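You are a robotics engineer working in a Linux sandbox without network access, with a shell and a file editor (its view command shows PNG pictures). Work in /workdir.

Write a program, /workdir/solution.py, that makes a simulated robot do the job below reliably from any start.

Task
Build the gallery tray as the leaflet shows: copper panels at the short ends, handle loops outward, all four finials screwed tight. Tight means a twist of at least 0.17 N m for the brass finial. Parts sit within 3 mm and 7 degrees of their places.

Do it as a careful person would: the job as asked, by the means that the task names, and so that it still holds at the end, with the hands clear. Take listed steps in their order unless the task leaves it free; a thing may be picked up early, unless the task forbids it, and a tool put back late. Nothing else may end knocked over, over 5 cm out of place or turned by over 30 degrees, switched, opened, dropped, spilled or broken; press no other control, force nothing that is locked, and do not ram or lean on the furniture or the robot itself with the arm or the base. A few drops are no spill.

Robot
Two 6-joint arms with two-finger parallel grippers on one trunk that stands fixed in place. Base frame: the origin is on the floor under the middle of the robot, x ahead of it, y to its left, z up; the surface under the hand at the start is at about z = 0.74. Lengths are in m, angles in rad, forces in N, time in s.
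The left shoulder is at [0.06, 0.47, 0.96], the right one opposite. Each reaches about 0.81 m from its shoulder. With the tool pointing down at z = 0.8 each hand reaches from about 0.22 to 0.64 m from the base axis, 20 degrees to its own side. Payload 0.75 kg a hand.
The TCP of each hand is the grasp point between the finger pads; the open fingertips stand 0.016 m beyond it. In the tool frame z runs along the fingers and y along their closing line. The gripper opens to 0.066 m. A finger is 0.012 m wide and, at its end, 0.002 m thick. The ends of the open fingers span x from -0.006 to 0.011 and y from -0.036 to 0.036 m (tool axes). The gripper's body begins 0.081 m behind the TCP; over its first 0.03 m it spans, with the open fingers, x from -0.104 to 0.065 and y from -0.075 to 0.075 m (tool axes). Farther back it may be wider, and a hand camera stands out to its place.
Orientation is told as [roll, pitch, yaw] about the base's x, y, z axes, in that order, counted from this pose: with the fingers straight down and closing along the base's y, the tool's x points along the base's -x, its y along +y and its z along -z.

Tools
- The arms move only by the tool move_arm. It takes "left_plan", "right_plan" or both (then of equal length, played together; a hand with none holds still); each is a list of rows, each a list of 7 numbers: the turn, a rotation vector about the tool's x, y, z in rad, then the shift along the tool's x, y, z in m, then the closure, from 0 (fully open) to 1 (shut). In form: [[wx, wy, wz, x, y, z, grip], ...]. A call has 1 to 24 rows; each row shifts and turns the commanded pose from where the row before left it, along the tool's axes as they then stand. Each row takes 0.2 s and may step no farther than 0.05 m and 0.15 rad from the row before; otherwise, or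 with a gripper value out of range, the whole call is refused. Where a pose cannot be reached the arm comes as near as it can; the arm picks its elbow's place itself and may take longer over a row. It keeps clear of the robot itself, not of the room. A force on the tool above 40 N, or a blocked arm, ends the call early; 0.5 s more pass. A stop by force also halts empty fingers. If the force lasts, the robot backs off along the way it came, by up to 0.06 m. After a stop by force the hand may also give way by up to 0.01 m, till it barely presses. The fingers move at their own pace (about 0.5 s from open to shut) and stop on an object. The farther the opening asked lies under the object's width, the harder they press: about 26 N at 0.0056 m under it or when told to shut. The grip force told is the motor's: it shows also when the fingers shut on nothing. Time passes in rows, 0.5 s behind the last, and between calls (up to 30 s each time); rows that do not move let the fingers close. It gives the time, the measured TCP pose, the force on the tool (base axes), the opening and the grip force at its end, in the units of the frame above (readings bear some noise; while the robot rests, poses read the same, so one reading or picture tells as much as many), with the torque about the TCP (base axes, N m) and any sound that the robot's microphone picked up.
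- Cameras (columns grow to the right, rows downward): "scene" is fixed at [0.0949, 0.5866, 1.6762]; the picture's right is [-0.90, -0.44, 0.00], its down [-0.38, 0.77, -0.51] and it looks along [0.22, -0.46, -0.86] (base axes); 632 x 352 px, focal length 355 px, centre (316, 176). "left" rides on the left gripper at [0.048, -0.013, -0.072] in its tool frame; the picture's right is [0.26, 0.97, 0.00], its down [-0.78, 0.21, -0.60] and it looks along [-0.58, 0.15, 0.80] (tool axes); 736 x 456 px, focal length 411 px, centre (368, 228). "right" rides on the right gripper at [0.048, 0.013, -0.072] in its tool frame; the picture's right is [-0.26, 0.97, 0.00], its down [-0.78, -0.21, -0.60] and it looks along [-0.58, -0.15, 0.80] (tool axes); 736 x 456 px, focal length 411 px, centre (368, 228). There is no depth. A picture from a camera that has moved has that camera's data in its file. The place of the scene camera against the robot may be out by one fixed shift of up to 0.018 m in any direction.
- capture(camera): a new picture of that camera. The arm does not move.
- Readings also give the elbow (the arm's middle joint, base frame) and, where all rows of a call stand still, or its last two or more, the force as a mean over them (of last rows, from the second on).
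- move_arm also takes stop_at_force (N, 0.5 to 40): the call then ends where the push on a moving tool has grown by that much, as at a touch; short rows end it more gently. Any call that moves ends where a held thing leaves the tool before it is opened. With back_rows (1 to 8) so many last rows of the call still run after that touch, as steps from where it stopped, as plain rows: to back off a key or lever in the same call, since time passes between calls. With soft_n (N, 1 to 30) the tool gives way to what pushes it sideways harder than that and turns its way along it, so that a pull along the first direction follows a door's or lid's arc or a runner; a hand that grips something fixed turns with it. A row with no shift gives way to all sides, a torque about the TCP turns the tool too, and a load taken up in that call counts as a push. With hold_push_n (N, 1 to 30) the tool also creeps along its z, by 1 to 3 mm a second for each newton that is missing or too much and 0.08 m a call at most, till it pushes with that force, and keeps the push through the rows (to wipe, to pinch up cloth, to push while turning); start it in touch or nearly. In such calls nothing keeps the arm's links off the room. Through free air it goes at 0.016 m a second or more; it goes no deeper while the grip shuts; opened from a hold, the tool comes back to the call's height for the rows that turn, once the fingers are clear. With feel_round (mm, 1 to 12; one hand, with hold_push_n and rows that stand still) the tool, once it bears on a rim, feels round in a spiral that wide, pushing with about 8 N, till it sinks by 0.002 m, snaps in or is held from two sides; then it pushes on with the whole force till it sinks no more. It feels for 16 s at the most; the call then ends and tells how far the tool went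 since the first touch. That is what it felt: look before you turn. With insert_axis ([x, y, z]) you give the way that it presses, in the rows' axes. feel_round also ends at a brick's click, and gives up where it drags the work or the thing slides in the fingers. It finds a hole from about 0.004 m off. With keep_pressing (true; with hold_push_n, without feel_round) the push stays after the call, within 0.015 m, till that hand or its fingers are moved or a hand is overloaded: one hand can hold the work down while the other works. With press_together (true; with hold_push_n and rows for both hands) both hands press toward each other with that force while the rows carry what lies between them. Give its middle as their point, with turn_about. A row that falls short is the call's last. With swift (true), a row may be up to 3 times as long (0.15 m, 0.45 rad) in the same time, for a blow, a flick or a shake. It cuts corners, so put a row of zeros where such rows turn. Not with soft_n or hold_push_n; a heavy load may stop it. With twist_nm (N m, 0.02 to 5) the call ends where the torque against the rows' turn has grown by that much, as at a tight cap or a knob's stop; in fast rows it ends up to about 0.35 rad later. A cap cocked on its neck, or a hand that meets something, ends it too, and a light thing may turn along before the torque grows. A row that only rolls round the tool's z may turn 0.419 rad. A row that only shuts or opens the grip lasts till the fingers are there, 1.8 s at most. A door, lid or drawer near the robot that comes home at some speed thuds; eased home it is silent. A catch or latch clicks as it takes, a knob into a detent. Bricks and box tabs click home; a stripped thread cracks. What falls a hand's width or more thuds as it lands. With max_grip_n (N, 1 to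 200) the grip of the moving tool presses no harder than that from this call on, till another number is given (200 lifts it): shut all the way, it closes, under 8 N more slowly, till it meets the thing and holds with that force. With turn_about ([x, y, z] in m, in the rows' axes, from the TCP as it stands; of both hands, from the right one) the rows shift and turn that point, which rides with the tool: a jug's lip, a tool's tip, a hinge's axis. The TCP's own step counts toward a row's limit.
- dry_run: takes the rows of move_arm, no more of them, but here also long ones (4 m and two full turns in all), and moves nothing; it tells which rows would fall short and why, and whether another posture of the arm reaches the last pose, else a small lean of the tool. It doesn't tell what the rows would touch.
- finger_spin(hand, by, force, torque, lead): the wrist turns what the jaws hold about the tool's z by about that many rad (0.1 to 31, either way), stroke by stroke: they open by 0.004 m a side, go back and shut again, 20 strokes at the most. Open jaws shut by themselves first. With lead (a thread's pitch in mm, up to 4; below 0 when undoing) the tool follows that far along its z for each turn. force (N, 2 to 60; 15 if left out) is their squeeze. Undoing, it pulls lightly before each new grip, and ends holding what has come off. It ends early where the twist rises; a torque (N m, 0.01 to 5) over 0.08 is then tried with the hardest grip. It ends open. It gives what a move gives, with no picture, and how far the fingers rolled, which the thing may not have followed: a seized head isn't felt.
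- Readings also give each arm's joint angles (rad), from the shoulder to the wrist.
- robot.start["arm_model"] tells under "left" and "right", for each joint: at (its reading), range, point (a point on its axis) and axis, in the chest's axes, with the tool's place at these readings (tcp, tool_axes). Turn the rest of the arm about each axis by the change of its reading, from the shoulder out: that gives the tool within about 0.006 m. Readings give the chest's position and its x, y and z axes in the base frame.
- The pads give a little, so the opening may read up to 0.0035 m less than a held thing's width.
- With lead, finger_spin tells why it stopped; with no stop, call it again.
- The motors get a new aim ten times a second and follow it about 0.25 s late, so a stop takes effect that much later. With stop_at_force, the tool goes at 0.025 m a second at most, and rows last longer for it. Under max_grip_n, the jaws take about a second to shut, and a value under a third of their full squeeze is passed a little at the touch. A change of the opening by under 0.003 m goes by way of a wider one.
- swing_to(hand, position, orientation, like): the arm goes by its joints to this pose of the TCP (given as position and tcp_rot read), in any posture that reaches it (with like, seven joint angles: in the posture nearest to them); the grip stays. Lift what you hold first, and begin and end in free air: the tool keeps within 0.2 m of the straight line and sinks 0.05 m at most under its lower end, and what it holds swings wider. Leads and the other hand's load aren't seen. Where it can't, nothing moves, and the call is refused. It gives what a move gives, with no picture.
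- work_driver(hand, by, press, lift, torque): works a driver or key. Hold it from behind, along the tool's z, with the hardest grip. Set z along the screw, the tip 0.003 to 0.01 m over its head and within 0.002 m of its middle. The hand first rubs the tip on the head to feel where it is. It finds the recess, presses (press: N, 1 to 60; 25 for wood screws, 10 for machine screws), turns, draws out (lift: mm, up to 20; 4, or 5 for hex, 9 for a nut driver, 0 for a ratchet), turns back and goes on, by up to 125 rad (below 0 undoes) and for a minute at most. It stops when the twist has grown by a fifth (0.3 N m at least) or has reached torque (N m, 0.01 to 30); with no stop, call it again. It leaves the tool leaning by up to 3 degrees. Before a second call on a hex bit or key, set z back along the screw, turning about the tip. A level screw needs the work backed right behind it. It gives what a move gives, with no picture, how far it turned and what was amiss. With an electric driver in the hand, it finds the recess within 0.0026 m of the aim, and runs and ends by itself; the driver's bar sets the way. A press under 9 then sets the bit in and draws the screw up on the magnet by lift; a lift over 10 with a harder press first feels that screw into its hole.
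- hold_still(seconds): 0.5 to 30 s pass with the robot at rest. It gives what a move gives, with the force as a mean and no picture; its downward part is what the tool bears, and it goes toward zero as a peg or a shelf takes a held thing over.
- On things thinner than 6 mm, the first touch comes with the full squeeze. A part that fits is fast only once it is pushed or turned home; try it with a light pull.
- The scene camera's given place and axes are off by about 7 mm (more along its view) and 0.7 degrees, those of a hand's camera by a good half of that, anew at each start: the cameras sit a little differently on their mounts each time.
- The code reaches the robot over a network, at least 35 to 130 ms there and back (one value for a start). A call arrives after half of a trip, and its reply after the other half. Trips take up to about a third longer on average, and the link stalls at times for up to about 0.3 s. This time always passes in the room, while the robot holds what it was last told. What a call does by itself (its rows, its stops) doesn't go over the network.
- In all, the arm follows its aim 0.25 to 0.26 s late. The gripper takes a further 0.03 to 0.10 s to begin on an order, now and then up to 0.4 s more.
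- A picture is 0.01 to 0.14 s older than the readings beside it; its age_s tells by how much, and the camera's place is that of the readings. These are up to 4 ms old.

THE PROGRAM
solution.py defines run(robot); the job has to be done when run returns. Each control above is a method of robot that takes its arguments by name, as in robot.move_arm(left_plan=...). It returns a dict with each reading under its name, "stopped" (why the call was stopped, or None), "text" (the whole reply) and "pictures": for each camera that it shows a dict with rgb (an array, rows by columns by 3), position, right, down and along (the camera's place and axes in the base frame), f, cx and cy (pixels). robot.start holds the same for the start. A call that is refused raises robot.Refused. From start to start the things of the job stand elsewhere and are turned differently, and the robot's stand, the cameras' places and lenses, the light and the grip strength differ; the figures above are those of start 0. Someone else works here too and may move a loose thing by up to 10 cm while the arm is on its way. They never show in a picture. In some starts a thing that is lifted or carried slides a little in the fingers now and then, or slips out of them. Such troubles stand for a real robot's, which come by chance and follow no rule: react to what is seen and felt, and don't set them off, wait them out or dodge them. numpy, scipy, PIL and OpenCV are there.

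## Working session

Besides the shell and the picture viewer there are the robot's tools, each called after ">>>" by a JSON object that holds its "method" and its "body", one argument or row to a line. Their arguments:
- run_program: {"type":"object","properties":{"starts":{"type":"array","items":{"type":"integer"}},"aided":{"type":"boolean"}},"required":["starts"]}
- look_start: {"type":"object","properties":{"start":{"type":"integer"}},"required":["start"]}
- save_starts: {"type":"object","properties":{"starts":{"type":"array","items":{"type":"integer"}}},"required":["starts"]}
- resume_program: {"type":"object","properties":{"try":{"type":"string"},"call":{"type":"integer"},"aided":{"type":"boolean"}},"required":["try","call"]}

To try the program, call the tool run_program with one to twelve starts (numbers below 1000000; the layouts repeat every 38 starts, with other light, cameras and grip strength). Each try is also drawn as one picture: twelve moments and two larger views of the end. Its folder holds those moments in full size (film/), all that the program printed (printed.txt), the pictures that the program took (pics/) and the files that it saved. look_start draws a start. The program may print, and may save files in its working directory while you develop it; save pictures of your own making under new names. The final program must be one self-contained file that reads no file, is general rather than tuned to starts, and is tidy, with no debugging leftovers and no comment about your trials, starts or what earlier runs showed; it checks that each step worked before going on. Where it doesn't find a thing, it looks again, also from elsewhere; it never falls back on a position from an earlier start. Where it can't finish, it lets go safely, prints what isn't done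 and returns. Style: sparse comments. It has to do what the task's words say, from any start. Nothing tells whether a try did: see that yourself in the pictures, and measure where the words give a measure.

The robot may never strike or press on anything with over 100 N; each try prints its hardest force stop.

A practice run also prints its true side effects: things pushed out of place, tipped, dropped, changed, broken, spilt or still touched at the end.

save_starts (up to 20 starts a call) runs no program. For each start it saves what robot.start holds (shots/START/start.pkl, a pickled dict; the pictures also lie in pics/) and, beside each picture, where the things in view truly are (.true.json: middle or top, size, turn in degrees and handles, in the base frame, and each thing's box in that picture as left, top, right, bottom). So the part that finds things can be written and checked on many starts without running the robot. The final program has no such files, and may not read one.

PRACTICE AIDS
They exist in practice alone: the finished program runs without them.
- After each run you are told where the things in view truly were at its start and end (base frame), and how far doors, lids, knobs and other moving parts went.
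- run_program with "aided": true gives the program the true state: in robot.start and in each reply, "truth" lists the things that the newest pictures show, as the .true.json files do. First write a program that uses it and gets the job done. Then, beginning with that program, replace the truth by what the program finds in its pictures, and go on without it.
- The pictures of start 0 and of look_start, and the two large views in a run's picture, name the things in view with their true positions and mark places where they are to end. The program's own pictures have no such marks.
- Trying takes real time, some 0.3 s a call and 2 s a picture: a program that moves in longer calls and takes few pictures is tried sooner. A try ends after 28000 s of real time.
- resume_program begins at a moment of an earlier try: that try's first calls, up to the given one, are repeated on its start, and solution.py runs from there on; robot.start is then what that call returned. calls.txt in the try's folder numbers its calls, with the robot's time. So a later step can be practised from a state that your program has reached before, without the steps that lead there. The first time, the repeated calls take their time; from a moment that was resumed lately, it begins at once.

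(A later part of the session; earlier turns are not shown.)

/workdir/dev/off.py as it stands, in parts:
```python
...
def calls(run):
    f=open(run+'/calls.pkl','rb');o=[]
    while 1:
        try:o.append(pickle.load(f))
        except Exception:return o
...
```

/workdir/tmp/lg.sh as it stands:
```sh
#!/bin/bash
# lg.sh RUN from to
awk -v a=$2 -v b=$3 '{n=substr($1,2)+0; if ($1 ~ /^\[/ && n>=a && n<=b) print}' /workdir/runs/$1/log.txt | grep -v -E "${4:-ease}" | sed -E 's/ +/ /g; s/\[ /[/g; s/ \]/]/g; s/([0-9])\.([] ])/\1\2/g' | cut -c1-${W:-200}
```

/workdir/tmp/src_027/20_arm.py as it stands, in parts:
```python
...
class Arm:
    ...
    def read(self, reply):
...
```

>>> {"method": "run_program", "body": {
  "starts": [228,229,230,231,234,241,248,249,1106,1109,1118,1121],
  "aided": true
}}

```text
start 228: the program ran to its end; ended at 1692 s after 1113 calls; force stops 0; side effects: none; picture: runs/027_start228/film.png
truly, at the start (base frame, m): oblong tray middle [0.436, 0.055, 0.777], turned 93.0 degrees; grooved post middle [0.286, 0.37, 0.76], turned -118.0 degrees; grooved post middle [0.399, 0.339, 0.76], turned -22.0 degrees; grooved post middle [0.605, 0.304, 0.76], turned -97.0 degrees; grooved post middle [0.28, 0.508, 0.76], turned 172.0 degrees; grooved post middle [0.549, 0.269, 0.76], turned 44.0 degrees; brass panel middle [0.501, 0.503, 0.772], turned -3.0 degrees; brass panel middle [0.497, 0.431, 0.772], turned -3.0 degrees; brass panel middle [0.495, 0.395, 0.772], turned -3.0 degrees; brass panel middle [0.491, 0.323, 0.772], turned -3.0 degrees; copper panel middle [0.499, 0.467, 0.772], turned -3.0 degrees; copper panel middle [0.493, 0.359, 0.772], turned -3.0 degrees; wooden rail middle [0.26, -0.014, 0.744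], turned -90.0 degrees; wooden rail middle [0.581, 0.008, 0.744], turned -93.0 degrees; loop handle middle [0.373, -0.195, 0.752], turned 161.0 degrees; loop handle middle [0.333, -0.371, 0.752], turned -107.0 degrees
truly, at the end (base frame, m): oblong tray middle [0.381, 0.058, 0.777], turned 93.0 degrees; grooved post middle [0.438, 0.186, 0.77], turned -177.0 degrees; grooved post middle [0.444, 0.061, 0.77], turned -86.0 degrees; grooved post middle [0.326, -0.07, 0.77], turned -177.0 degrees; grooved post middle [0.313, 0.179, 0.77], turned 93.0 degrees; grooved post middle [0.319, 0.054, 0.77], turned 3.0 degrees; brass panel middle [0.317, 0.116, 0.77], turned -87.0 degrees; brass panel middle [0.441, 0.123, 0.77], turned -87.0 degrees; brass panel middle [0.323, -0.009, 0.77], turned -87.0 degrees; copper panel middle [0.388, -0.068, 0.77], turned 3.0 degrees; copper panel middle [0.376, 0.183, 0.77], turned 3.0 degrees; wooden rail middle [0.318, 0.055, 0.794], turned -87.0 degrees; wooden rail middle [0.445, 0.061, 0.794], turned -87.0 degrees; loop handle middle [0.375, 0.202, 0.802], turned 93.0 degrees; loop handle middle [0.39, -0.086, 0.802], turned -87.0 degrees; brass finial middle [0.45, -0.064, 0.818], turned -112.0 degrees

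start 229: the program ran to its end; ended at 1811 s after 1134 calls; force stops 0; side effects: none; picture: runs/027_start229/film.png
truly, at the start (base frame, m): oblong tray middle [0.454, -0.104, 0.777], turned -91.0 degrees; grooved post middle [0.448, 0.128, 0.76], turned -115.0 degrees; grooved post middle [0.691, 0.244, 0.76], turned 83.0 degrees; grooved post middle [0.301, 0.331, 0.76], turned 147.0 degrees; grooved post middle [0.446, 0.32, 0.76], turned -121.0 degrees; grooved post middle [0.446, 0.371, 0.76], turned -10.0 degrees; grooved post middle [0.348, 0.08, 0.76], turned 78.0 degrees; brass panel middle [0.535, 0.31, 0.772], turned 0.0 degrees; brass panel middle [0.535, 0.238, 0.772], turned 0.0 degrees; brass panel middle [0.535, 0.202, 0.772], turned 0.0 degrees; brass panel middle [0.535, 0.13, 0.772], turned 0.0 degrees; copper panel middle [0.535, 0.274, 0.772], turned 0.0 degrees; copper panel middle [0.535, 0.166, 0.772], turned 0.0 degrees; wooden rail middle [0.295, -0.076, 0.744], turned -91.0 degrees; wooden rail middle [0.605, -0.065, 0.744], turned -83.0 degrees; loop handle middle [0.414, -0.334, 0.752], turned 74.0 degrees
truly, at the end (base frame, m): oblong tray middle [0.396, -0.05, 0.777], turned -94.0 degrees; grooved post middle [0.458, -0.055, 0.77], turned 176.0 degrees; grooved post middle [0.325, -0.171, 0.77], turned -4.0 degrees; grooved post middle [0.342, 0.079, 0.77], turned -179.0 degrees; grooved post middle [0.449, -0.179, 0.77], turned -4.0 degrees; brass panel middle [0.338, 0.015, 0.77], turned -94.0 degrees; brass panel middle [0.453, -0.118, 0.77], turned -94.0 degrees; brass panel middle [0.462, 0.007, 0.77], turned -94.0 degrees; copper panel middle [0.387, -0.176, 0.77], turned -4.0 degrees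; copper panel middle [0.405, 0.076, 0.77], turned -4.0 degrees; wooden rail middle [0.333, -0.047, 0.794], turned -94.0 degrees; wooden rail middle [0.459, -0.054, 0.794], turned -94.0 degrees; loop handle middle [0.386, -0.195, 0.802], turned -94.0 degrees; loop handle middle [0.405, 0.094, 0.802], turned 86.0 degrees; brass finial middle [0.325, -0.171, 0.818], turned -74.0 degrees; brass finial middle [0.45, -0.179, 0.818], turned 119.0 degrees

start 230: the program ran to its end; ended at 1670 s after 1095 calls; force stops 0; side effects: none; picture: runs/027_start230/film.png
truly, at the start (base frame, m): oblong tray middle [0.476, 0.031, 0.777], turned -96.0 degrees; grooved post middle [0.314, 0.216, 0.76], turned -100.0 degrees; grooved post middle [0.31, 0.395, 0.76], turned -85.0 degrees; grooved post middle [0.579, 0.229, 0.76], turned 6.0 degrees; grooved post middle [0.644, 0.34, 0.76], turned 167.0 degrees; grooved post middle [0.436, 0.434, 0.76], turned 151.0 degrees; brass panel middle [0.551, 0.464, 0.772], turned -11.0 degrees; brass panel middle [0.537, 0.393, 0.772], turned -11.0 degrees; brass panel middle [0.53, 0.358, 0.772], turned -11.0 degrees; brass panel middle [0.516, 0.288, 0.772], turned -11.0 degrees; copper panel middle [0.544, 0.429, 0.772], turned -11.0 degrees; copper panel middle [0.523, 0.323, 0.772], turned -11.0 degrees; wooden rail middle [0.326, -0.011, 0.744], turned -88.0 degrees; wooden rail middle [0.648, 0.054, 0.744], turned -88.0 degrees; loop handle middle [0.423, -0.224, 0.752], turned -94.0 degrees; loop handle middle [0.448, -0.39, 0.752], turned 55.0 degrees
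truly, at the end (base frame, m): oblong tray middle [0.433, 0.017, 0.777], turned -93.0 degrees; grooved post middle [0.489, -0.111, 0.77], turned 177.0 degrees; grooved post middle [0.364, -0.104, 0.77], turned -3.0 degrees; grooved post middle [0.379, 0.146, 0.77], turned -93.0 degrees; grooved post middle [0.496, 0.014, 0.77], turned 177.0 degrees; grooved post middle [0.371, 0.021, 0.77], turned 177.0 degrees; brass panel middle [0.5, 0.077, 0.77], turned -93.0 degrees; brass panel middle [0.493, -0.048, 0.77], turned -93.0 degrees; brass panel middle [0.375, 0.084, 0.77], turned -93.0 degrees; brass panel middle [0.368, -0.042, 0.77], turned -93.0 degrees; copper panel middle [0.441, 0.143, 0.77], turned -3.0 degrees; copper panel middle [0.427, -0.108, 0.77], turned -3.0 degrees; wooden rail middle [0.37, 0.021, 0.794], turned -93.0 degrees; wooden rail middle [0.496, 0.014, 0.794], turned -93.0 degrees; loop handle middle [0.426, -0.127, 0.802], turned -93.0 degrees; loop handle middle [0.442, 0.162, 0.802], turned 87.0 degrees

start 231: the program ran to its end; ended at 1648 s after 1065 calls; force stops 0; side effects: none; picture: runs/027_start231/film.png
truly, at the start (base frame, m): oblong tray middle [0.362, 0.023, 0.777], turned -96.0 degrees; grooved post middle [0.389, 0.212, 0.76], turned 123.0 degrees; grooved post middle [0.455, 0.236, 0.76], turned -144.0 degrees; grooved post middle [0.334, 0.344, 0.76], turned -171.0 degrees; grooved post middle [0.462, 0.558, 0.76], turned -79.0 degrees; grooved post middle [0.198, 0.442, 0.76], turned 142.0 degrees; grooved post middle [0.335, 0.46, 0.76], turned 116.0 degrees; brass panel middle [0.491, 0.467, 0.772], turned -16.0 degrees; brass panel middle [0.472, 0.398, 0.772], turned -16.0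 degrees; brass panel middle [0.462, 0.363, 0.772], turned -16.0 degrees; brass panel middle [0.443, 0.294, 0.772], turned -16.0 degrees; copper panel middle [0.481, 0.432, 0.772], turned -16.0 degrees; copper panel middle [0.452, 0.328, 0.772], turned -16.0 degrees; wooden rail middle [0.207, 0.053, 0.744], turned -89.0 degrees; wooden rail middle [0.509, -0.078, 0.744], turned 94.0 degrees; loop handle middle [0.257, -0.184, 0.752], turned -87.0 degrees
truly, at the end (base frame, m): oblong tray middle [0.39, 0.02, 0.777], turned -97.0 degrees; grooved post middle [0.452, 0.013, 0.77], turned 83.0 degrees; grooved post middle [0.312, -0.096, 0.77], turned 83.0 degrees; grooved post middle [0.328, 0.028, 0.77], turned 83.0 degrees; grooved post middle [0.467, 0.137, 0.77], turned -97.0 degrees; grooved post middle [0.343, 0.152, 0.77], turned -7.0 degrees; brass panel middle [0.459, 0.075, 0.77], turned -97.0 degrees; brass panel middle [0.334, 0.089, 0.77], turned -97.0 degrees; brass panel middle [0.319, -0.034, 0.77], turned -97.0 degrees; copper panel middle [0.374, -0.104, 0.77], turned 173.0 degrees; copper panel middle [0.404, 0.144, 0.77], turned -7.0 degrees; wooden rail middle [0.328, 0.028, 0.794], turned -97.0 degrees; wooden rail middle [0.453, 0.013, 0.794], turned 83.0 degrees; loop handle middle [0.372, -0.123, 0.802], turned -97.0 degrees; loop handle middle [0.407, 0.164, 0.802], turned 83.0 degrees; brass finial middle [0.313, -0.096, 0.818], turned -124.0 degrees

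start 234: the program ran to its end; ended at 1620 s after 1030 calls; force stops 0; side effects: none; picture: runs/027_start234/film.png
truly, at the start (base frame, m): oblong tray middle [0.373, 0.003, 0.777], turned -90.0 degrees; grooved post middle [0.235, 0.47, 0.76], turned -168.0 degrees; grooved post middle [0.326, 0.474, 0.76], turned 47.0 degrees; grooved post middle [0.532, 0.29, 0.76], turned -63.0 degrees; grooved post middle [0.51, 0.188, 0.76], turned 120.0 degrees; grooved post middle [0.431, 0.515, 0.76], turned 87.0 degrees; grooved post middle [0.266, 0.202, 0.76], turned -128.0 degrees; brass panel middle [0.429, 0.42, 0.772], turned 2.0 degrees; brass panel middle [0.431, 0.348, 0.772], turned 2.0 degrees; brass panel middle [0.432, 0.312, 0.772], turned 2.0 degrees; brass panel middle [0.434, 0.24, 0.772], turned 2.0 degrees; copper panel middle [0.43, 0.384, 0.772], turned 2.0 degrees; copper panel middle [0.433, 0.276, 0.772], turned 2.0 degrees; wooden rail middle [0.21, 0.08, 0.744], turned -94.0 degrees; wooden rail middle [0.524, 0.02, 0.744], turned -76.0 degrees; loop handle middle [0.26, -0.247, 0.752], turned -148.0 degrees
truly, at the end (base frame, m): oblong tray middle [0.361, 0.005, 0.777], turned -90.0 degrees; grooved post middle [0.298, -0.121, 0.77], turned -90.0 degrees; grooved post middle [0.298, 0.004, 0.77], turned 177.0 degrees; grooved post middle [0.423, 0.005, 0.77], turned -1.0 degrees; grooved post middle [0.298, 0.13, 0.77], turned 0.0 degrees; brass panel middle [0.423, -0.057, 0.77], turned 90.0 degrees; brass panel middle [0.423, 0.067, 0.77], turned -90.0 degrees; brass panel middle [0.298, 0.067, 0.77], turned -89.0 degrees; brass panel middle [0.298, -0.058, 0.77], turned -90.0 degrees; copper panel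 middle [0.362, -0.12, 0.77], turned 0.0 degrees; copper panel middle [0.36, 0.13, 0.77], turned 0.0 degrees; wooden rail middle [0.298, 0.005, 0.794], turned -90.0 degrees; wooden rail middle [0.424, 0.005, 0.794], turned -90.0 degrees; loop handle middle [0.361, 0.149, 0.802], turned 90.0 degrees; loop handle middle [0.362, -0.14, 0.802], turned -90.0 degrees; brass finial middle [0.423, 0.13, 0.818], turned -59.0 degrees

start 241: the program ran to its end; ended at 1721 s after 1111 calls; force stops 0; side effects: none; picture: runs/027_start241/film.png
truly, at the start (base frame, m): oblong tray middle [0.42, 0.0, 0.777], turned -90.0 degrees; grooved post middle [0.289, 0.295, 0.76], turned 93.0 degrees; grooved post middle [0.444, 0.179, 0.76], turned -113.0 degrees; grooved post middle [0.655, 0.383, 0.76], turned 175.0 degrees; grooved post middle [0.353, 0.195, 0.76], turned -161.0 degrees; grooved post middle [0.335, 0.34, 0.76], turned 5.0 degrees; grooved post middle [0.606, 0.494, 0.76], turned 103.0 degrees; brass panel middle [0.498, 0.439, 0.772], turned -8.0 degrees; brass panel middle [0.489, 0.367, 0.772], turned -8.0 degrees; brass panel middle [0.484, 0.332, 0.772], turned -8.0 degrees; brass panel middle [0.475, 0.26, 0.772], turned -8.0 degrees; copper panel middle [0.494, 0.403, 0.772], turned -8.0 degrees; copper panel middle [0.479, 0.296, 0.772], turned -8.0 degrees; wooden rail middle [0.3, 0.04, 0.744], turned -93.0 degrees; wooden rail middle [0.59, 0.101, 0.744], turned 87.0 degrees; loop handle middle [0.368, -0.26, 0.752], turned -67.0 degrees
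truly, at the end (base frame, m): oblong tray middle [0.41, -0.001, 0.777], turned -91.0 degrees; grooved post middle [0.472, -0.002, 0.77], turned -179.0 degrees; grooved post middle [0.347, 0.0, 0.77], turned -91.0 degrees; grooved post middle [0.349, 0.125, 0.77], turned 179.0 degrees; grooved post middle [0.345, -0.125, 0.77], turned 89.0 degrees; brass panel middle [0.473, 0.061, 0.77], turned 89.0 degrees; brass panel middle [0.349, 0.062, 0.77], turned -91.0 degrees; brass panel middle [0.346, -0.062, 0.77], turned -91.0 degrees; brass panel middle [0.472, -0.064, 0.77], turned -91.0 degrees; copper panel middle [0.412, 0.123, 0.77], turned -1.0 degrees; wooden rail middle [0.348, 0.0, 0.794], turned -91.0 degrees; wooden rail middle [0.472, -0.002, 0.794], turned 89.0 degrees; loop handle middle [0.408, -0.146, 0.802], turned -91.0 degrees; loop handle middle [0.412, 0.143, 0.802], turned 89.0 degrees; brass finial middle [0.471, -0.127, 0.818], turned -88.0 degrees; brass finial middle [0.475, 0.123, 0.818], turned -52.0 degrees

start 248: the program ran to its end; ended at 1560 s after 1022 calls; force stops 0; side effects: none; picture: runs/027_start248/film.png
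truly, at the start (base frame, m): oblong tray middle [0.41, 0.009, 0.777], turned -93.0 degrees; grooved post middle [0.407, 0.273, 0.76], turned 177.0 degrees; grooved post middle [0.321, 0.358, 0.76], turned 7.0 degrees; grooved post middle [0.269, 0.222, 0.76], turned -99.0 degrees; grooved post middle [0.701, 0.379, 0.76], turned -91.0 degrees; grooved post middle [0.592, 0.388, 0.76], turned -12.0 degrees; brass panel middle [0.499, 0.376, 0.772], turned 2.0 degrees; brass panel middle [0.501, 0.304, 0.772], turned 2.0 degrees; brass panel middle [0.502, 0.268, 0.772], turned 2.0 degrees; brass panel middle [0.504, 0.196, 0.772], turned 2.0 degrees; copper panel middle [0.5, 0.34, 0.772], turned 2.0 degrees; copper panel middle [0.503, 0.232, 0.772], turned 2.0 degrees; wooden rail middle [0.264, -0.008, 0.744], turned -96.0 degrees; wooden rail middle [0.562, 0.023, 0.744], turned -90.0 degrees; loop handle middle [0.366, -0.205, 0.752], turned -89.0 degrees; loop handle middle [0.344, -0.384, 0.752], turned -174.0 degrees
truly, at the end (base frame, m): oblong tray middle [0.404, 0.007, 0.777], turned -95.0 degrees; grooved post middle [0.341, 0.012, 0.77], turned 84.0 degrees; grooved post middle [0.466, 0.001, 0.77], turned 176.0 degrees; grooved post middle [0.455, -0.123, 0.77], turned 175.0 degrees; grooved post middle [0.33, -0.112, 0.77], turned 173.0 degrees; grooved post middle [0.477, 0.126, 0.77], turned -5.0 degrees; grooved post middle [0.353, 0.137, 0.77], turned 175.0 degrees; brass panel middle [0.347, 0.075, 0.77], turned -95.0 degrees; brass panel middle [0.472, 0.064, 0.77], turned -95.0 degrees; brass panel middle [0.336, -0.05, 0.77], turned -95.0 degrees; brass panel middle [0.461, -0.062, 0.77], turned -95.0 degrees; copper panel middle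 [0.393, -0.118, 0.77], turned 175.0 degrees; copper panel middle [0.415, 0.131, 0.77], turned -5.0 degrees; wooden rail middle [0.342, 0.013, 0.794], turned -95.0 degrees; wooden rail middle [0.466, 0.002, 0.794], turned -95.0 degrees; loop handle middle [0.391, -0.138, 0.802], turned -95.0 degrees

start 249: the program ran to its end; ended at 1638 s after 1005 calls; force stops 0; side effects: none; picture: runs/027_start249/film.png
truly, at the start (base frame, m): oblong tray middle [0.444, 0.017, 0.777], turned -87.0 degrees; grooved post middle [0.367, 0.528, 0.76], turned -64.0 degrees; grooved post middle [0.343, 0.211, 0.76], turned -164.0 degrees; grooved post middle [0.665, 0.237, 0.76], turned -142.0 degrees; grooved post middle [0.483, 0.464, 0.76], turned -2.0 degrees; grooved post middle [0.614, 0.384, 0.76], turned -178.0 degrees; brass panel middle [0.485, 0.39, 0.772], turned 2.0 degrees; brass panel middle [0.487, 0.318, 0.772], turned 2.0 degrees; brass panel middle [0.488, 0.282, 0.772], turned 2.0 degrees; brass panel middle [0.49, 0.21, 0.772], turned 2.0 degrees; copper panel middle [0.486, 0.354, 0.772], turned 2.0 degrees; copper panel middle [0.489, 0.246, 0.772], turned 2.0 degrees; wooden rail middle [0.3, 0.005, 0.744], turned -84.0 degrees; wooden rail middle [0.599, -0.182, 0.744], turned -92.0 degrees; loop handle middle [0.317, -0.25, 0.752], turned -109.0 degrees; loop handle middle [0.417, -0.405, 0.752], turned 74.0 degrees
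truly, at the end (base frame, m): oblong tray middle [0.412, 0.019, 0.777], turned -89.0 degrees; grooved post middle [0.477, -0.105, 0.77], turned 91.0 degrees; grooved post middle [0.348, 0.143, 0.77], turned -179.0 degrees; grooved post middle [0.35, 0.018, 0.77], turned -179.0 degrees; grooved post middle [0.475, 0.02, 0.77], turned -179.0 degrees; grooved post middle [0.473, 0.145, 0.77], turned -179.0 degrees; brass panel middle [0.474, 0.082, 0.77], turned -89.0 degrees; brass panel middle [0.477, -0.043, 0.77], turned -89.0 degrees; copper panel middle [0.416, -0.106, 0.77], turned 1.0 degrees; copper panel middle [0.411, 0.143, 0.77], turned 1.0 degrees; wooden rail middle [0.349, 0.018, 0.794], turned -89.0 degrees; wooden rail middle [0.475, 0.02, 0.794], turned -89.0 degrees; loop handle middle [0.415, -0.126, 0.802], turned -89.0 degrees; loop handle middle [0.41, 0.163, 0.802], turned 91.0 degrees; brass finial middle [0.348, 0.143, 0.818], turned -96.0 degrees; brass finial middle [0.472, 0.145, 0.818], turned -140.0 degrees

start 1106: the program ran to its end; ended at 1937 s after 1239 calls; force stops 0; side effects: none; picture: runs/027_start1106/film.png
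truly, at the start (base frame, m): oblong tray middle [0.45, 0.1, 0.777], turned -90.0 degrees; grooved post middle [0.652, 0.267, 0.76], turned 114.0 degrees; grooved post middle [0.422, 0.329, 0.76], turned 45.0 degrees; grooved post middle [0.571, 0.552, 0.76], turned -106.0 degrees; grooved post middle [0.422, 0.283, 0.76], turned -163.0 degrees; grooved post middle [0.435, 0.381, 0.76], turned 152.0 degrees; grooved post middle [0.438, 0.615, 0.76], turned -41.0 degrees; brass panel middle [0.549, 0.491, 0.772], turned 4.0 degrees; brass panel middle [0.554, 0.419, 0.772], turned 4.0 degrees; brass panel middle [0.557, 0.383, 0.772], turned 4.0 degrees; brass panel middle [0.562, 0.311, 0.772], turned 4.0 degrees; copper panel middle [0.552, 0.455, 0.772], turned 4.0 degrees; copper panel middle [0.559, 0.347, 0.772], turned 4.0 degrees; wooden rail middle [0.322, 0.098, 0.744], turned -88.0 degrees; wooden rail middle [0.623, 0.038, 0.744], turned 101.0 degrees; loop handle middle [0.381, -0.109, 0.752], turned -86.0 degrees
truly, at the end (base frame, m): oblong tray middle [0.37, 0.074, 0.777], turned -91.0 degrees; grooved post middle [0.43, -0.052, 0.77], turned -1.0 degrees; grooved post middle [0.311, 0.201, 0.77], turned 89.0 degrees; grooved post middle [0.433, 0.073, 0.77], turned -91.0 degrees; grooved post middle [0.308, 0.076, 0.77], turned 89.0 degrees; brass panel middle [0.31, 0.139, 0.77], turned -91.0 degrees; brass panel middle [0.435, 0.136, 0.77], turned -91.0 degrees; brass panel middle [0.432, 0.011, 0.77], turned -91.0 degrees; copper panel middle [0.368, -0.051, 0.77], turned -1.0 degrees; wooden rail middle [0.308, 0.077, 0.794], turned 89.0 degrees; wooden rail middle [0.433, 0.073, 0.794], turned 89.0 degrees; loop handle middle [0.375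, 0.219, 0.802], turned 89.0 degrees; loop handle middle [0.367, -0.071, 0.802], turned -91.0 degrees; brass finial middle [0.305, -0.049, 0.818], turned 105.0 degrees; brass finial middle [0.436, 0.198, 0.818], turned 107.0 degrees; brass finial middle [0.311, 0.201, 0.818], turned -15.0 degrees

start 1109: the program ran to its end; ended at 1935 s after 1245 calls; force stops 0; side effects: none; picture: runs/027_start1109/film.png
truly, at the start (base frame, m): oblong tray middle [0.47, 0.0, 0.777], turned -90.0 degrees; grooved post middle [0.517, 0.451, 0.76], turned -53.0 degrees; grooved post middle [0.601, 0.425, 0.76], turned -22.0 degrees; grooved post middle [0.403, 0.337, 0.76], turned -83.0 degrees; grooved post middle [0.415, 0.285, 0.76], turned 24.0 degrees; grooved post middle [0.414, 0.205, 0.76], turned 50.0 degrees; grooved post middle [0.396, 0.413, 0.76], turned -88.0 degrees; brass panel middle [0.63, 0.359, 0.772], turned -30.0 degrees; brass panel middle [0.593, 0.297, 0.772], turned -30.0 degrees; brass panel middle [0.575, 0.266, 0.772], turned -30.0 degrees; brass panel middle [0.539, 0.204, 0.772], turned -30.0 degrees; copper panel middle [0.612, 0.328, 0.772], turned -30.0 degrees; copper panel middle [0.557, 0.235, 0.772], turned -30.0 degrees; wooden rail middle [0.299, 0.025, 0.744], turned -93.0 degrees; wooden rail middle [0.611, -0.059, 0.744], turned -89.0 degrees; loop handle middle [0.375, -0.278, 0.752], turned 166.0 degrees
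truly, at the end (base frame, m): oblong tray middle [0.435, -0.008, 0.777], turned -92.0 degrees; grooved post middle [0.373, -0.006, 0.77], turned 178.0 degrees; grooved post middle [0.493, -0.135, 0.77], turned 178.0 degrees; grooved post middle [0.498, -0.01, 0.77], turned -90.0 degrees; grooved post middle [0.377, 0.119, 0.77], turned 88.0 degrees; grooved post middle [0.368, -0.131, 0.77], turned -92.0 degrees; brass panel middle [0.5, 0.052, 0.77], turned -92.0 degrees; brass panel middle [0.496, -0.072, 0.77], turned -92.0 degrees; copper panel middle [0.431, -0.132, 0.77], turned -2.0 degrees; copper panel middle [0.44, 0.117, 0.77], turned -2.0 degrees; wooden rail middle [0.372, -0.006, 0.794], turned -92.0 degrees; wooden rail middle [0.498, -0.011, 0.794], turned -92.0 degrees; loop handle middle [0.441, 0.136, 0.802], turned 88.0 degrees; loop handle middle [0.431, -0.153, 0.802], turned -92.0 degrees; brass finial middle [0.502, 0.114, 0.818], turned 33.0 degrees; brass finial middle [0.368, -0.131, 0.818], turned 33.0 degrees

start 1118: the program ran to its end; ended at 2079 s after 1263 calls; force stops 0; side effects: none; picture: runs/027_start1118/film.png
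truly, at the start (base frame, m): oblong tray middle [0.4, -0.065, 0.777], turned -89.0 degrees; grooved post middle [0.372, 0.147, 0.76], turned 100.0 degrees; grooved post middle [0.305, 0.334, 0.76], turned -117.0 degrees; grooved post middle [0.247, 0.315, 0.76], turned -157.0 degrees; grooved post middle [0.279, 0.203, 0.76], turned 146.0 degrees; grooved post middle [0.325, 0.128, 0.76], turned 130.0 degrees; brass panel middle [0.419, 0.381, 0.772], turned -13.0 degrees; brass panel middle [0.403, 0.311, 0.772], turned -13.0 degrees; brass panel middle [0.395, 0.275, 0.772], turned -13.0 degrees; brass panel middle [0.38, 0.205, 0.772], turned -13.0 degrees; copper panel middle [0.411, 0.346, 0.772], turned -13.0 degrees; copper panel middle [0.388, 0.24, 0.772], turned -13.0 degrees; wooden rail middle [0.224, -0.018, 0.744], turned -88.0 degrees; wooden rail middle [0.562, 0.141, 0.744], turned 88.0 degrees; loop handle middle [0.302, -0.296, 0.752], turned 92.0 degrees; loop handle middle [0.303, -0.443, 0.752], turned -137.0 degrees
truly, at the end (base frame, m): oblong tray middle [0.368, -0.071, 0.777], turned -95.0 degrees; grooved post middle [0.306, -0.065, 0.77], turned 85.0 degrees; grooved post middle [0.43, -0.077, 0.77], turned -5.0 degrees; brass panel middle [0.437, -0.016, 0.77], turned 85.0 degrees; copper panel middle [0.356, -0.196, 0.77], turned -5.0 degrees; copper panel middle [0.38, 0.054, 0.77], turned -6.0 degrees; wooden rail middle [0.43, -0.078, 0.794], turned -95.0 degrees; wooden rail middle [0.305, -0.065, 0.794], turned 85.0 degrees; loop handle middle [0.354, -0.215, 0.802], turned -96.0 degrees; loop handle middle [0.382, 0.072, 0.802], turned 85.0 degrees; brass finial middle [0.294, -0.19, 0.818], turned -100.0 degrees;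 brass finial middle [0.442, 0.047, 0.818], turned -17.0 degrees; brass finial middle [0.317, 0.059, 0.818], turned -154.0 degrees; brass finial middle [0.418, -0.202, 0.818], turned -2.0 degrees; panel rack middle [0.399, 0.294, 0.751], turned -103.0 degrees

start 1121: the program ran to its end; ended at 1664 s after 957 calls; force stops 1, the hardest at 48 N; side effects: gallery tray leaflet is still touched; picture: runs/027_start1121/film.png
truly, at the start (base frame, m): oblong tray middle [0.389, 0.043, 0.777], turned -92.0 degrees; grooved post middle [0.249, 0.24, 0.76], turned 72.0 degrees; grooved post middle [0.437, 0.232, 0.76], turned 65.0 degrees; grooved post middle [0.289, 0.424, 0.76], turned 54.0 degrees; grooved post middle [0.57, 0.302, 0.76], turned 148.0 degrees; grooved post middle [0.372, 0.237, 0.76], turned 71.0 degrees; grooved post middle [0.505, 0.525, 0.76], turned 71.0 degrees; brass panel middle [0.44, 0.468, 0.772], turned -7.0 degrees; brass panel middle [0.431, 0.396, 0.772], turned -7.0 degrees; brass panel middle [0.427, 0.361, 0.772], turned -7.0 degrees; brass panel middle [0.419, 0.289, 0.772], turned -7.0 degrees; copper panel middle [0.436, 0.432, 0.772], turned -7.0 degrees; copper panel middle [0.423, 0.325, 0.772], turned -7.0 degrees; wooden rail middle [0.197, 0.083, 0.744], turned -89.0 degrees; wooden rail middle [0.521, 0.062, 0.744], turned -92.0 degrees; loop handle middle [0.318, -0.178, 0.752], turned -78.0 degrees
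truly, at the end (base frame, m): oblong tray middle [0.389, 0.043, 0.777], turned -92.0 degrees; grooved post middle [0.33, 0.17, 0.77], turned -2.0 degrees; grooved post middle [0.327, 0.045, 0.77], turned -92.0 degrees; grooved post middle [0.448, -0.083, 0.77], turned -1.0 degrees; grooved post middle [0.455, 0.167, 0.77], turned 88.0 degrees; grooved post middle [0.452, 0.042, 0.77], turned -2.0 degrees; brass panel middle [0.585, 0.194, 0.741], turned 110.0 degrees; brass panel middle [0.454, 0.104, 0.77], turned -91.0 degrees; brass panel middle [0.232, 0.015, 0.748], turned -8.0 degrees; brass panel middle [0.324, -0.017, 0.77], turned -91.0 degrees; copper panel middle [0.436, 0.433, 0.772], turned -7.0 degrees; copper panel middle [0.423, 0.326, 0.772], turned -7.0 degrees; wooden rail middle [0.197, 0.083, 0.744], turned -89.0 degrees; wooden rail middle [0.485, 0.036, 0.744], turned -92.0 degrees; brass finial middle [0.669, -0.219, 0.754], turned 175.0 degrees; brass finial middle [0.627, -0.321, 0.754], turned -58.0 degrees
Stopped: a brass panel could not be found (last trouble: stopped in row 4 (right hand): the force on the tool passed its limit at 48 N (the readings are from after the stop); the commanded pose is now the measured one). Not done: 2 x brass panel, 2 x copper panel, 2 x rail, 2 x handle, 4 x finial
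```

```bash
cd /workdir; cp tmp/final_024.py solution.py; for r in runs/027_*; do echo == $r; grep -E 'TROUBLE|DEVDROP|END|CRASH|NOMOVE' $r/log.txt | sed -E 's/ +/ /g' | cut -c1-130; done
```

```text
== runs/027_start1106
[164 263s p58] DEVDROP post [403.2 252.9 882.3]
[164 263s p58] TROUBLE dev drop
[434 662s p117] DEVDROP copper panel [492.2 291.2 883. ]
[434 662s p117] TROUBLE dev drop
[514 798s p132] DEVDROP copper panel [348.2 -60.9 879.1]
[514 798s p132] TROUBLE dev drop
[543 862s p139] DEVDROP copper panel [431. 94.4 875. ]
[543 862s p139] TROUBLE dev drop
[567 903s p146] TROUBLE stopped in row 7 (left hand): the held thing left the tool; the commanded pose is now the measured one
[625 994s p160] DEVDROP rail [381.8 119.5 807.6]
[625 994s p160] TROUBLE dev drop
[706 1116s p176] DEVDROP handle [310.3 45.6 857.4]
[706 1116s p176] TROUBLE dev drop
[733 1166s p182] DEVDROP handle [372.8 114.9 866.7]
[733 1166s p182] TROUBLE dev drop
[1239 1937s p254] END {} 4 (273, 159)
== runs/027_start1109
[175 293s p62] DEVDROP post [513.5 281.4 881.2]
[175 293s p62] TROUBLE dev drop
[199 333s p68] DEVDROP post [440.4 264.1 885.3]
[199 333s p68] TROUBLE dev drop
[368 609s p101] DEVDROP brass panel [544.2 216.1 875. ]
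[368 609s p101] TROUBLE dev drop
[496 788s p131] DEVDROP brass panel [420.1 78.2 878.9]
[496 788s p131] TROUBLE dev drop
[522 831s p138] DEVDROP brass panel [405.3 66. 875.5]
[522 831s p138] TROUBLE dev drop
[626 980s p162] DEVDROP copper panel [468.5 130.3 878.9]
[626 980s p162] TROUBLE dev drop
[651 1025s p169] DEVDROP copper panel [460.1 140.2 879.6]
[651 1025s p169] TROUBLE dev drop
[1245 1935s p266] END {} 4 (277, 181)
== runs/027_start1118
[168 271s p61] DEVDROP post [565.3 382. 820.7]
[168 271s p61] TROUBLE dev drop
[193 318s p67] DEVDROP post [555.5 271.6 883.3]
[193 318s p67] TROUBLE dev drop
[244 406s p78] DEVDROP post [405.9 10.9 880.1]
[244 406s p78] TROUBLE dev drop
[298 506s p89] DEVDROP post [250.9 302.9 882.5]
[298 506s p89] TROUBLE dev drop
[348 597s p100] DEVDROP post [336.9 32.1 888.5]
[348 597s p100] TROUBLE dev drop
[373 646s p106] DEVDROP post [349.1 1.9 867.3]
[373 646s p106] TROUBLE dev drop
[441 758s p121] DEVDROP brass panel [397.1 271.1 864.3]
[441 758s p121] TROUBLE dev drop
[738 1221s p186] TROUBLE the handle is not in the fingers
[919 1511s p217] TROUBLE stopped in row 9 (right hand): the held thing left the tool; the commanded pose is now the measured one
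[1048 1728s p239] TROUBLE stopped in row 9 (left hand): the held thing left the tool; the commanded pose is now the measured one
[1263 2078s p272] END {} 4 (279, 193)
== runs/027_start1121
[121 209s p52] DEVDROP post [385.1 116.3 879.8]
[121 209s p52] TROUBLE dev drop
[298 481s p87] DEVDROP post [451.9 -80.5 879.9]
[298 481s p87] TROUBLE dev drop
[352 566s p99] DEVDROP brass panel [510.9 322.7 882.1]
[352 566s p99] TROUBLE dev drop
[376 609s p106] DEVDROP brass panel [430.1 360.7 880.1]
[376 609s p106] TROUBLE dev drop
[401 652s p113] DEVDROP brass panel [395.2 85.5 885.7]
[401 652s p113] TROUBLE dev drop
[426 695s p120] DEVDROP brass panel [417.8 138.5 885.8]
[426 695s p120] TROUBLE dev drop
[452 741s p127] DEVDROP brass panel [396.1 88.3 879.4]
[452 741s p127] TROUBLE dev drop
[503 827s p139] TROUBLE stopped in row 11 (left hand): the held thing left the tool; the commanded pose is now the measured one
[513 849s p142] TROUBLE the right arm fell short
[574 990s p166] TROUBLE the left arm fell short
[665 1196s p201] TROUBLE the right arm fell short
[685 1227s p204] TROUBLE the right arm fell short
[694 1242s p205] TROUBLE the right arm fell short
[703 1257s p206] TROUBLE the right arm fell short
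[712 1271s p207] TROUBLE the right arm fell short
[721 1285s p208] TROUBLE the right arm fell short
[730 1300s p209] TROUBLE the right arm fell short
[739 1314s p210] TROUBLE the right arm fell short
[748 1328s p211] TROUBLE the right arm fell short
[757 1343s p212] TROUBLE the right arm fell short
[767 1358s p213] TROUBLE the right arm fell short
[777 1373s p214] TROUBLE the right arm fell short
[787 1389s p215] TROUBLE the right arm fell short
[797 1404s p216] TROUBLE the right arm fell short
[807 1419s p217] TROUBLE the right arm fell short
[817 1434s p218] TROUBLE the right arm fell short
[828 1450s p219] TROUBLE the right arm fell short
[841 1468s p221] TROUBLE the right arm fell short
[854 1487s p223] TROUBLE the right arm fell short
[867 1505s p225] TROUBLE the right arm fell short
[880 1524s p227] TROUBLE the right arm fell short
[896 1549s p229] TROUBLE the brass panel is not in the fingers
[921 1603s p239] TROUBLE the right arm fell short
[939 1637s p247] TROUBLE the right arm fell short
[953 1660s p253] TROUBLE stopped in row 4 (right hand): the force on the tool passed its limit at 48 N (the readings are from afte
[957 1664s p253] END {'brass panel': 2, 'copper panel': 2, 'rail': 2, 'handle': 2, 'finial': 4} 0 (274, 289)
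== runs/027_start228
[142 240s p55] TROUBLE the post is not in the fingers
[623 961s p155] TROUBLE a handle is not where it should be
[1015 1540s p211] TROUBLE stopped in row 15 (right hand): the held thing left the tool; the commanded pose is now the measured one
[1113 1692s p228] END {} 4 (278, 138)
== runs/027_start229
[344 575s p92] TROUBLE stopped in row 7 (right hand): the held thing left the tool; the commanded pose is now the measured one
[1134 1811s p225] END {} 4 (268, 128)
== runs/027_start230
[252 406s p76] TROUBLE stopped in row 10 (left hand): the held thing left the tool; the commanded pose is now the measured one
[996 1506s p209] TROUBLE a finial is not where it should be
[1095 1669s p226] END {} 4 (274, 139)
== runs/027_start231
[657 994s p154] TROUBLE the finial is not in the fingers
[850 1295s p188] TROUBLE a finial is not where it should be
[1065 1648s p224] END {} 4 (272, 141)
== runs/027_start234
[173 297s p61] TROUBLE stopped in row 9 (left hand): the held thing left the tool; the commanded pose is now the measured one
[629 980s p156] TROUBLE stopped in row 8 (right hand): the held thing left the tool; the commanded pose is now the measured one
[1030 1620s p220] END {} 4 (274, 131)
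== runs/027_start241
[396 621s p107] TROUBLE the brass panel has to be brought another way
[618 938s p155] TROUBLE a handle is not where it should be
[1111 1721s p231] END {} 4 (272, 138)
== runs/027_start248
[1022 1559s p207] END {} 4 (272, 123)
== runs/027_start249
[115 213s p49] TROUBLE the post is not in the fingers
[1005 1638s p209] END {} 4 (272, 121)
```

View /workdir/runs/027_start1121/film.png

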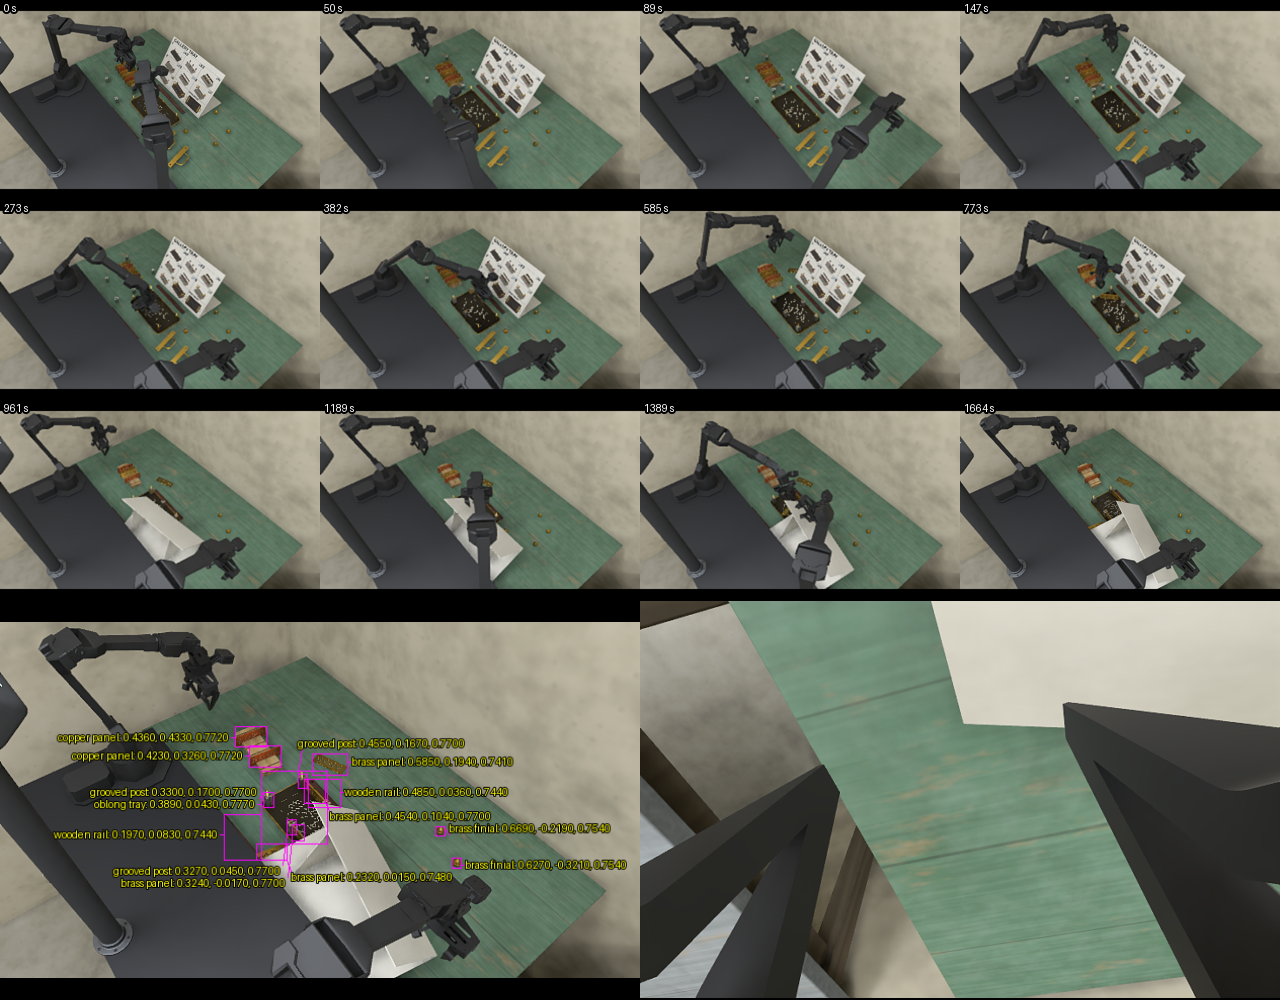

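```bash
cd /workdir; bash tmp/lg.sh 027_start1121 95 105; bash tmp/lg.sh 027_start1121 345 530 'ease|tray|part|thread|sink|gap|at grasp|taken'; cat tmp/cl.py; python3 tmp/cl.py 027_start1121 500 515
```

```text
[352 566s p99] DEVDROP brass panel [510.9 322.7 882.1]
[352 566s p99] TROUBLE dev drop
[356 571s p100] INSPECT [486.8 370 760]
[363 587s p103] found brass panel 200 0.747 [601 311.1 743.7] [0.1 10 0.5] 
[363 587s p103] MOVE brass panel 0.166 left [426.5 362.6 771.5] [327.8 109.2 750] t0 x0 w3/21 
[376 609s p106] DEVDROP brass panel [430.1 360.7 880.1]
[376 609s p106] TROUBLE dev drop
[380 613s p107] INSPECT [427.6 361.6 760]
[387 629s p110] found brass panel 344 0.901 [430.9 378.9 767.7] [0.1 9.6 2.7] 
[387 629s p110] MOVE brass panel 0.133 left [417.7 291.1 771.5] [324.4 -15.7 749.9] t0 x0 w3/21 
[400 651s p113] reply move_arm {'heard': 'thud'}
[401 652s p113] DEVDROP brass panel [395.2 85.5 885.7]
[401 652s p113] TROUBLE dev drop
[405 655s p114] INSPECT [400.7 140.9 760]
[413 674s p117] found brass panel 487 0.828 [414.9 140 769.5] [0 0 10] 
[413 674s p117] MOVE brass panel 0.104 left [414.9 140 769.5] [324.4 -15.7 750.3] t0 x0 w3/21 
[426 695s p120] DEVDROP brass panel [417.8 138.5 885.8]
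[426 695s p120] TROUBLE dev drop
[430 699s p121] INSPECT [416 139.6 760]
[438 718s p124] found brass panel 406 0.827 [415.7 139.7 769.4] [0 0 10] 
[438 718s p124] MOVE brass panel 0.115 left [415.7 139.7 769.4] [324.3 -15.8 750.3] t0 x0 w3/21 
[451 740s p127] reply move_arm {'heard': 'thud'}
[452 741s p127] DEVDROP brass panel [396.1 88.3 879.4]
[452 741s p127] TROUBLE dev drop
[456 744s p128] INSPECT [405.2 114.8 760]
[464 763s p131] found brass panel 457 0.796 [415.6 137 769.4] [0 0 10] 
[464 763s p131] MOVE brass panel 0.102 left [415.6 137 769.4] [324.3 -15.7 750.3] t0 x0 w3/21 
[478 785s p135] load 0.465 [0 -0 -0 0.8 -0 -0.8]
[481 788s p136] load 0.412 [0 -0 0 -0 0 -0]
[486 798s p136] seated -1.02 [-0.5 -0] [0.9 0.6 4]
[490 802s p137] MOVE brass panel 5.08 left [601 311.1 743.7] [586.6 298 744.6] t0 x20 w39/49 EDGE
[501 821s p139] MOVE brass panel 3.41 right [601.8 310.5 743.9] [449.2 -19.4 750.2] t10 x-30 w3/21 
[503 827s p139] reply move_arm {'stopped': 'stopped in row 11 (left hand): the held thing left the tool; the commanded pose is now the measured one', 'stopped in row 11 (left hand)': 'the held thing l
[503 827s p139] TROUBLE stopped in row 11 (left hand): the held thing left the tool; the commanded pose is now the measured one
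[507 834s p140] INSPECT [532 191 760]
[513 849s p142] TROUBLE the right arm fell short
[516 852s p143] INSPECT [532 191 760]
[527 883s p147] guess brass panel 19.7 [557.7 202.8 779.6]
[529 887s p148] guess brass panel
exec(open('dev/off.py').read())
C=calls('runs/'+sys.argv[1])
for i in range(int(sys.argv[2]),int(sys.argv[3])+1):
    k,kw,r=C[i];h='left' if 'left_plan' in kw or 'left' in kw.values() else 'right'
    if isinstance(r,dict) and h+'_position' in r:
        a=Arm(FakeRobot(C[0]),h);a.read(r);print(i,k[:5],h[0],len(kw.get(h+'_plan',[])),np.array(r[h+'_position'])*1e3,a.q,a.stretch(a.tcp).round(3),r[h+'_ft_force'],round(a.gap*1e3,1),r.get('heard') or '',(r['stopped'] or '')[:60])
500 move_ l 3 [589.5 325.9 758.9] [-0.23  0.94  1.08 -0.12  1.12 -2.53] 0.548 [0.1, 0.6, 6.1] 49.0  
501 move_ l 1 [589.9 326.3 758.6] [-0.23  0.94  1.08 -0.12  1.12 -2.54] 0.548 [-1.6, 0.6, 6.7] 38.8  
502 move_ l 9 [590.4 327.2 858.4] [-0.22  0.81  0.99 -0.11  1.35 -2.54] 0.559 [2.0, -0.2, -3.5] 38.8  
503 move_ l 21 [519.  174.3 889.2] [-0.42  0.67  1.19 -0.45  1.21 -1.7 ] 0.533 [-2.1, 1.5, -2.2] 3.8  stopped in row 11 (left hand): the held thing left the tool;
504 move_ l 1 [520.7 177.8 888.5] [-0.42  0.68  1.19 -0.45  1.22 -1.68] 0.533 [-1.9, 1.4, 0.5] 9.5  
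505 swing l 0 [521.8 177.5 888.7] [-0.42  0.68  1.18 -0.44  1.21 -1.7 ] 0.534 [2.6, 0.0, -0.8] 9.5  
506 move_ l 20 [328.4  84.2 957.3] [-0.93  0.4   1.36 -0.07  1.37 -0.05] 0.506 [2.3, -3.0, -1.0] 65.7  
508 move_ l 6 [481.  200.5 930.6] [-0.54  0.53  1.25 -0.07  1.35 -0.03] 0.525 [-2.5, 2.0, -0.5] 65.7  
510 move_ l 14 [559.8 266.9 921.5] [-0.3   0.72  0.95 -0.24  1.49  1.8 ] 0.563 [-4.3, 0.8, 0.2] 65.7  
512 move_ l 18 [321.5 473.6 951.3] [ 0.07 -0.26  2.22 -0.07  1.17  0.05] 0.321 [2.0, 0.1, -0.2] 65.7  
513 move_ r 17 [482.9   7.6 935.2] [ 0.84  0.68  1.06  0.01  0.84 -0.04] 0.551 [10.9, -5.1, 8.9] 64.6  
514 swing r 0 [485.8   7.2 935.7] [ 0.84  0.69  1.05  0.01  0.84 -0.04] 0.551 [3.2, 3.3, 2.3] 66.1  
515 move_ r 5 [334.7   0.1 962.2] [ 1.03  0.71  0.82  0.04  1.59 -0.03] 0.577 [-3.3, 1.6, 0.6] 66.1  
```

```bash
cd /workdir; grep -h leaflet runs/027_start1121/log.txt; cat dev/off.py; python3 - <<'EOF'
exec(open('dev/off.py').read())
C=calls('runs/027_start1121')
seen=None
for i,c in enumerate(C):
    r=c if i==0 else c[2]
    if isinstance(r,dict):
        for t in r.get('truth') or []:
            if 'leaf' in t['name']:
                s=str({k:v for k,v in t.items() if k not in('box','boxes','name')})
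                if s!=seen and i<540: print(i,s[:200]);seen=s
EOF
```

```text
[108 162s p50] leaflet (array([559.2,  64.7]), np.float64(0.0)) 31 {'post': 0, 'brass panel': 0, 'copper panel': 0, 'rail': 0, 'handle': 0, 'finial': 0}
import pickle,sys,glob,os
exec(''.join(open(f).read() for f in sorted(glob.glob('/workdir/src/*.py'))))
np.set_printoptions(precision=2, suppress=True, linewidth=200)
def wrap(a,period=2*PI): return (a+period/2)%period-period/2
class FakeArm:
    def __init__(s,name): s.name=name; s.side=1 if name=='left' else -1
    def true_pose(s,q): return s.tcp
    lens=410.9,np.array([367.5,227.5]),np.array([736,456])
def mkpic(s):
    a=FakeArm(s['h']);a.q=s['q'];a.gap=s['gap'];a.tcp=s['tcp'];a.eye=inv(s['tcp'])@s['camera'];a.cast=s.get('cast',np.zeros(2))
    p=Picture(dict(rgb=cv2.imdecode(s['png'],1) if 'png' in s else cv2.imread(s['file'])[:,:,::-1].copy(),f=410.9,cx=368,cy=228),a);p.tag=s['tag'];p.truth=s.get('truth');return p
def rect(p,F,half,cell,step=0.005):
    im=np.ascontiguousarray(p.from_above(p.rgb,F,half,cell)[:,:,::-1]); o=im.copy()
    for ax in (0,1):
        n=int(half[ax]/step)
        for k in range(-n,n+1):
            c=int(round((k*step+half[ax])/cell))
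            if ax==0: cv2.line(o,(c,0),(c,9999),(0,0,255),1); cv2.putText(im,'%g'%round(k*step*1e3,1),(c+1,10),0,.35,(255,255,0),1);cv2.putText(o,'%g'%round(k*step*1e3,1),(c+1,10),0,.35,(255,255,0),1)
            else: cv2.line(o,(0,c),(9999,c),(0,0,255),1); cv2.putText(im,'%g'%round(k*step*1e3,1),(0,c-1),0,.35,(255,255,0),1);cv2.putText(o,'%g'%round(k*step*1e3,1),(0,c-1),0,.35,(255,255,0),1)
    return cv2.addWeighted(im,.7,o,.3,0)
def hs(ims):
    H=max(i.shape[0] for i in ims); return np.hstack([np.pad(i,((0,H-i.shape[0]),(0,2),(0,0))) for i in ims])
def vs(ims):
    H=max(i.shape[1] for i in ims); return np.vstack([np.pad(i,((0,2),(0,H-i.shape[1]),(0,0))) for i in ims])
def ray(p,uv): d=p.camera[:3,:3]@np.r_[(np.array(uv)-p.centre)/p.f,1]; return p.camera[:3,3],d/norm(d)
def tri(obs):
    A=np.zeros((3,3));b=np.zeros(3)
    for p,uv in obs:
        o,d=ray(p,uv);M=np.eye(3)-np.outer(d,d);A+=M;b+=M@o
    X=np.linalg.solve(A,b);return X,[norm(np.cross(X-ray(p,uv)[0],ray(p,uv)[1]))*1e3 for p,uv in obs]
def onz(p,uv,z): o,d=ray(p,uv); return o+d*(z-o[2])/d[2]
def calls(run):
    f=open(run+'/calls.pkl','rb');o=[]
    while 1:
        try:o.append(pickle.load(f))
        except Exception:return o
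class FakeRobot:
    def __init__(s,start): s.start=start
def draw(p,T,edges,im=None,col=(0,0,255),sc=1):
    if im is None: im=cv2.resize(np.ascontiguousarray(p.rgb[:,:,::-1]),None,fx=sc,fy=sc,interpolation=cv2.INTER_CUBIC)
    for u in p.project(apply(inv(p.camera)@T,edges[:,:3])):
        if abs(u).max()<3000: cv2.circle(im,tuple(np.round(((u+.5)*sc-.5)*16).astype(int)),14,col,-1,cv2.LINE_AA,4)
    return im
SH={s.name:s for s in SLOTS}
def shots(run):
    f=open(run+'/shots.pkl','rb');o=[]
    while 1:
        try:o.append(pickle.load(f))
        except Exception:break
    F=sorted([g for g in glob.glob(run+'/pics/*.png') if 'scene' not in g and int(os.path.basename(g).split('_')[0])],key=lambda g:int(os.path.basename(g).split('_')[0]))
    for s,g in zip(o,F[-len(o):] if len(F)>len(o)+1 or os.path.exists(run+'/film.png') else F): s['file']=g
    return o
def log(*a): print(*a)
def load(run):
    d=pickle.load(open(run+'/scene.pkl','rb'));R=FakeRobot(pickle.load(open(run+'/calls.pkl','rb')));arms=[Arm(R,'left'),Arm(R,'right')]
    for i,a in enumerate(arms): a.calibrate(d['x'][18*i:18*i+18])
    sc=Scene(d['tray']);sc.leaflet=d['leaflet'];sc.rack=d['rack']
    for n,T,s in d['parts']: sc.parts.append(Part(SH[n],T));sc.parts[-1].score=s;sc.footing=np.vstack([sc.footing,apply(T,SH[n].corners)])
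    return arms,sc
def top(sc,truth=(),k=400):
    im=np.full((int(.7*k),int(1.4*k),3),255,np.uint8);px=lambda P:np.c_[(.7-P[:,1])*k,(.82-P[:,0])*k].astype(np.int32);C=grid(*[(-1000,1000)]*3)
    def bx(b,col): cv2.polylines(im,[cv2.convexHull(px(apply(b[0],C*b[1])))],True,col,1)
    for b in PLATFORM+sc.rack+TRAY.solid(sc.tray): bx(b,(90,90,90))
    T,h=sc.leaflet;cv2.polylines(im,[px(apply(T,[(-.1,h[1],-.1),(-.1,-h[1],-.1),(-.1,-h[1],.2),(-.1,h[1],.2)]))],True,(200,0,200),1)
    for p in sc.parts:
        for b in p.shape.solid(p.pose): bx(b,{'steel':(255,0,0),'brass':(0,160,200),'copper':(0,0,255),'wood':(0,60,100)}[p.shape.colour])
        cv2.putText(im,'%.1f'%getattr(p,'score',0),tuple(px(p.middle[None])[0]+[5,-3]),0,.3,(0,0,0),1)
    for t in truth: cv2.circle(im,tuple(px(np.array([t['centre']]))[0]),2,(0,200,0),-1)
    return im
def state(run,call=None):
    run='runs/'+run;R=FakeRobot(pickle.load(open(run+'/calls.pkl','rb')));b=Builder(R)
    call=call or max(int(g.split('_')[-1][:-4]) for g in glob.glob(run+'/state_*'))
    d=pickle.load(open('%s/state_%d.pkl'%(run,call),'rb'));sc=b.scene=Scene(d['tray']);sc.leaflet,sc.rack,sc.footing=d['leaflet'],d['rack'],d['footing']
    for i,a in enumerate(b.arms): a.calibrate(d['x'][18*i:18*i+18])
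    sc.rack_slots=d.get('rack_slots',[])
    for n,T,k in d['parts']: sc.parts.append(Part(SH[n],T));sc.parts[-1].slot=None if k is None else SLOTS[SH[n]][k]
    return b
```

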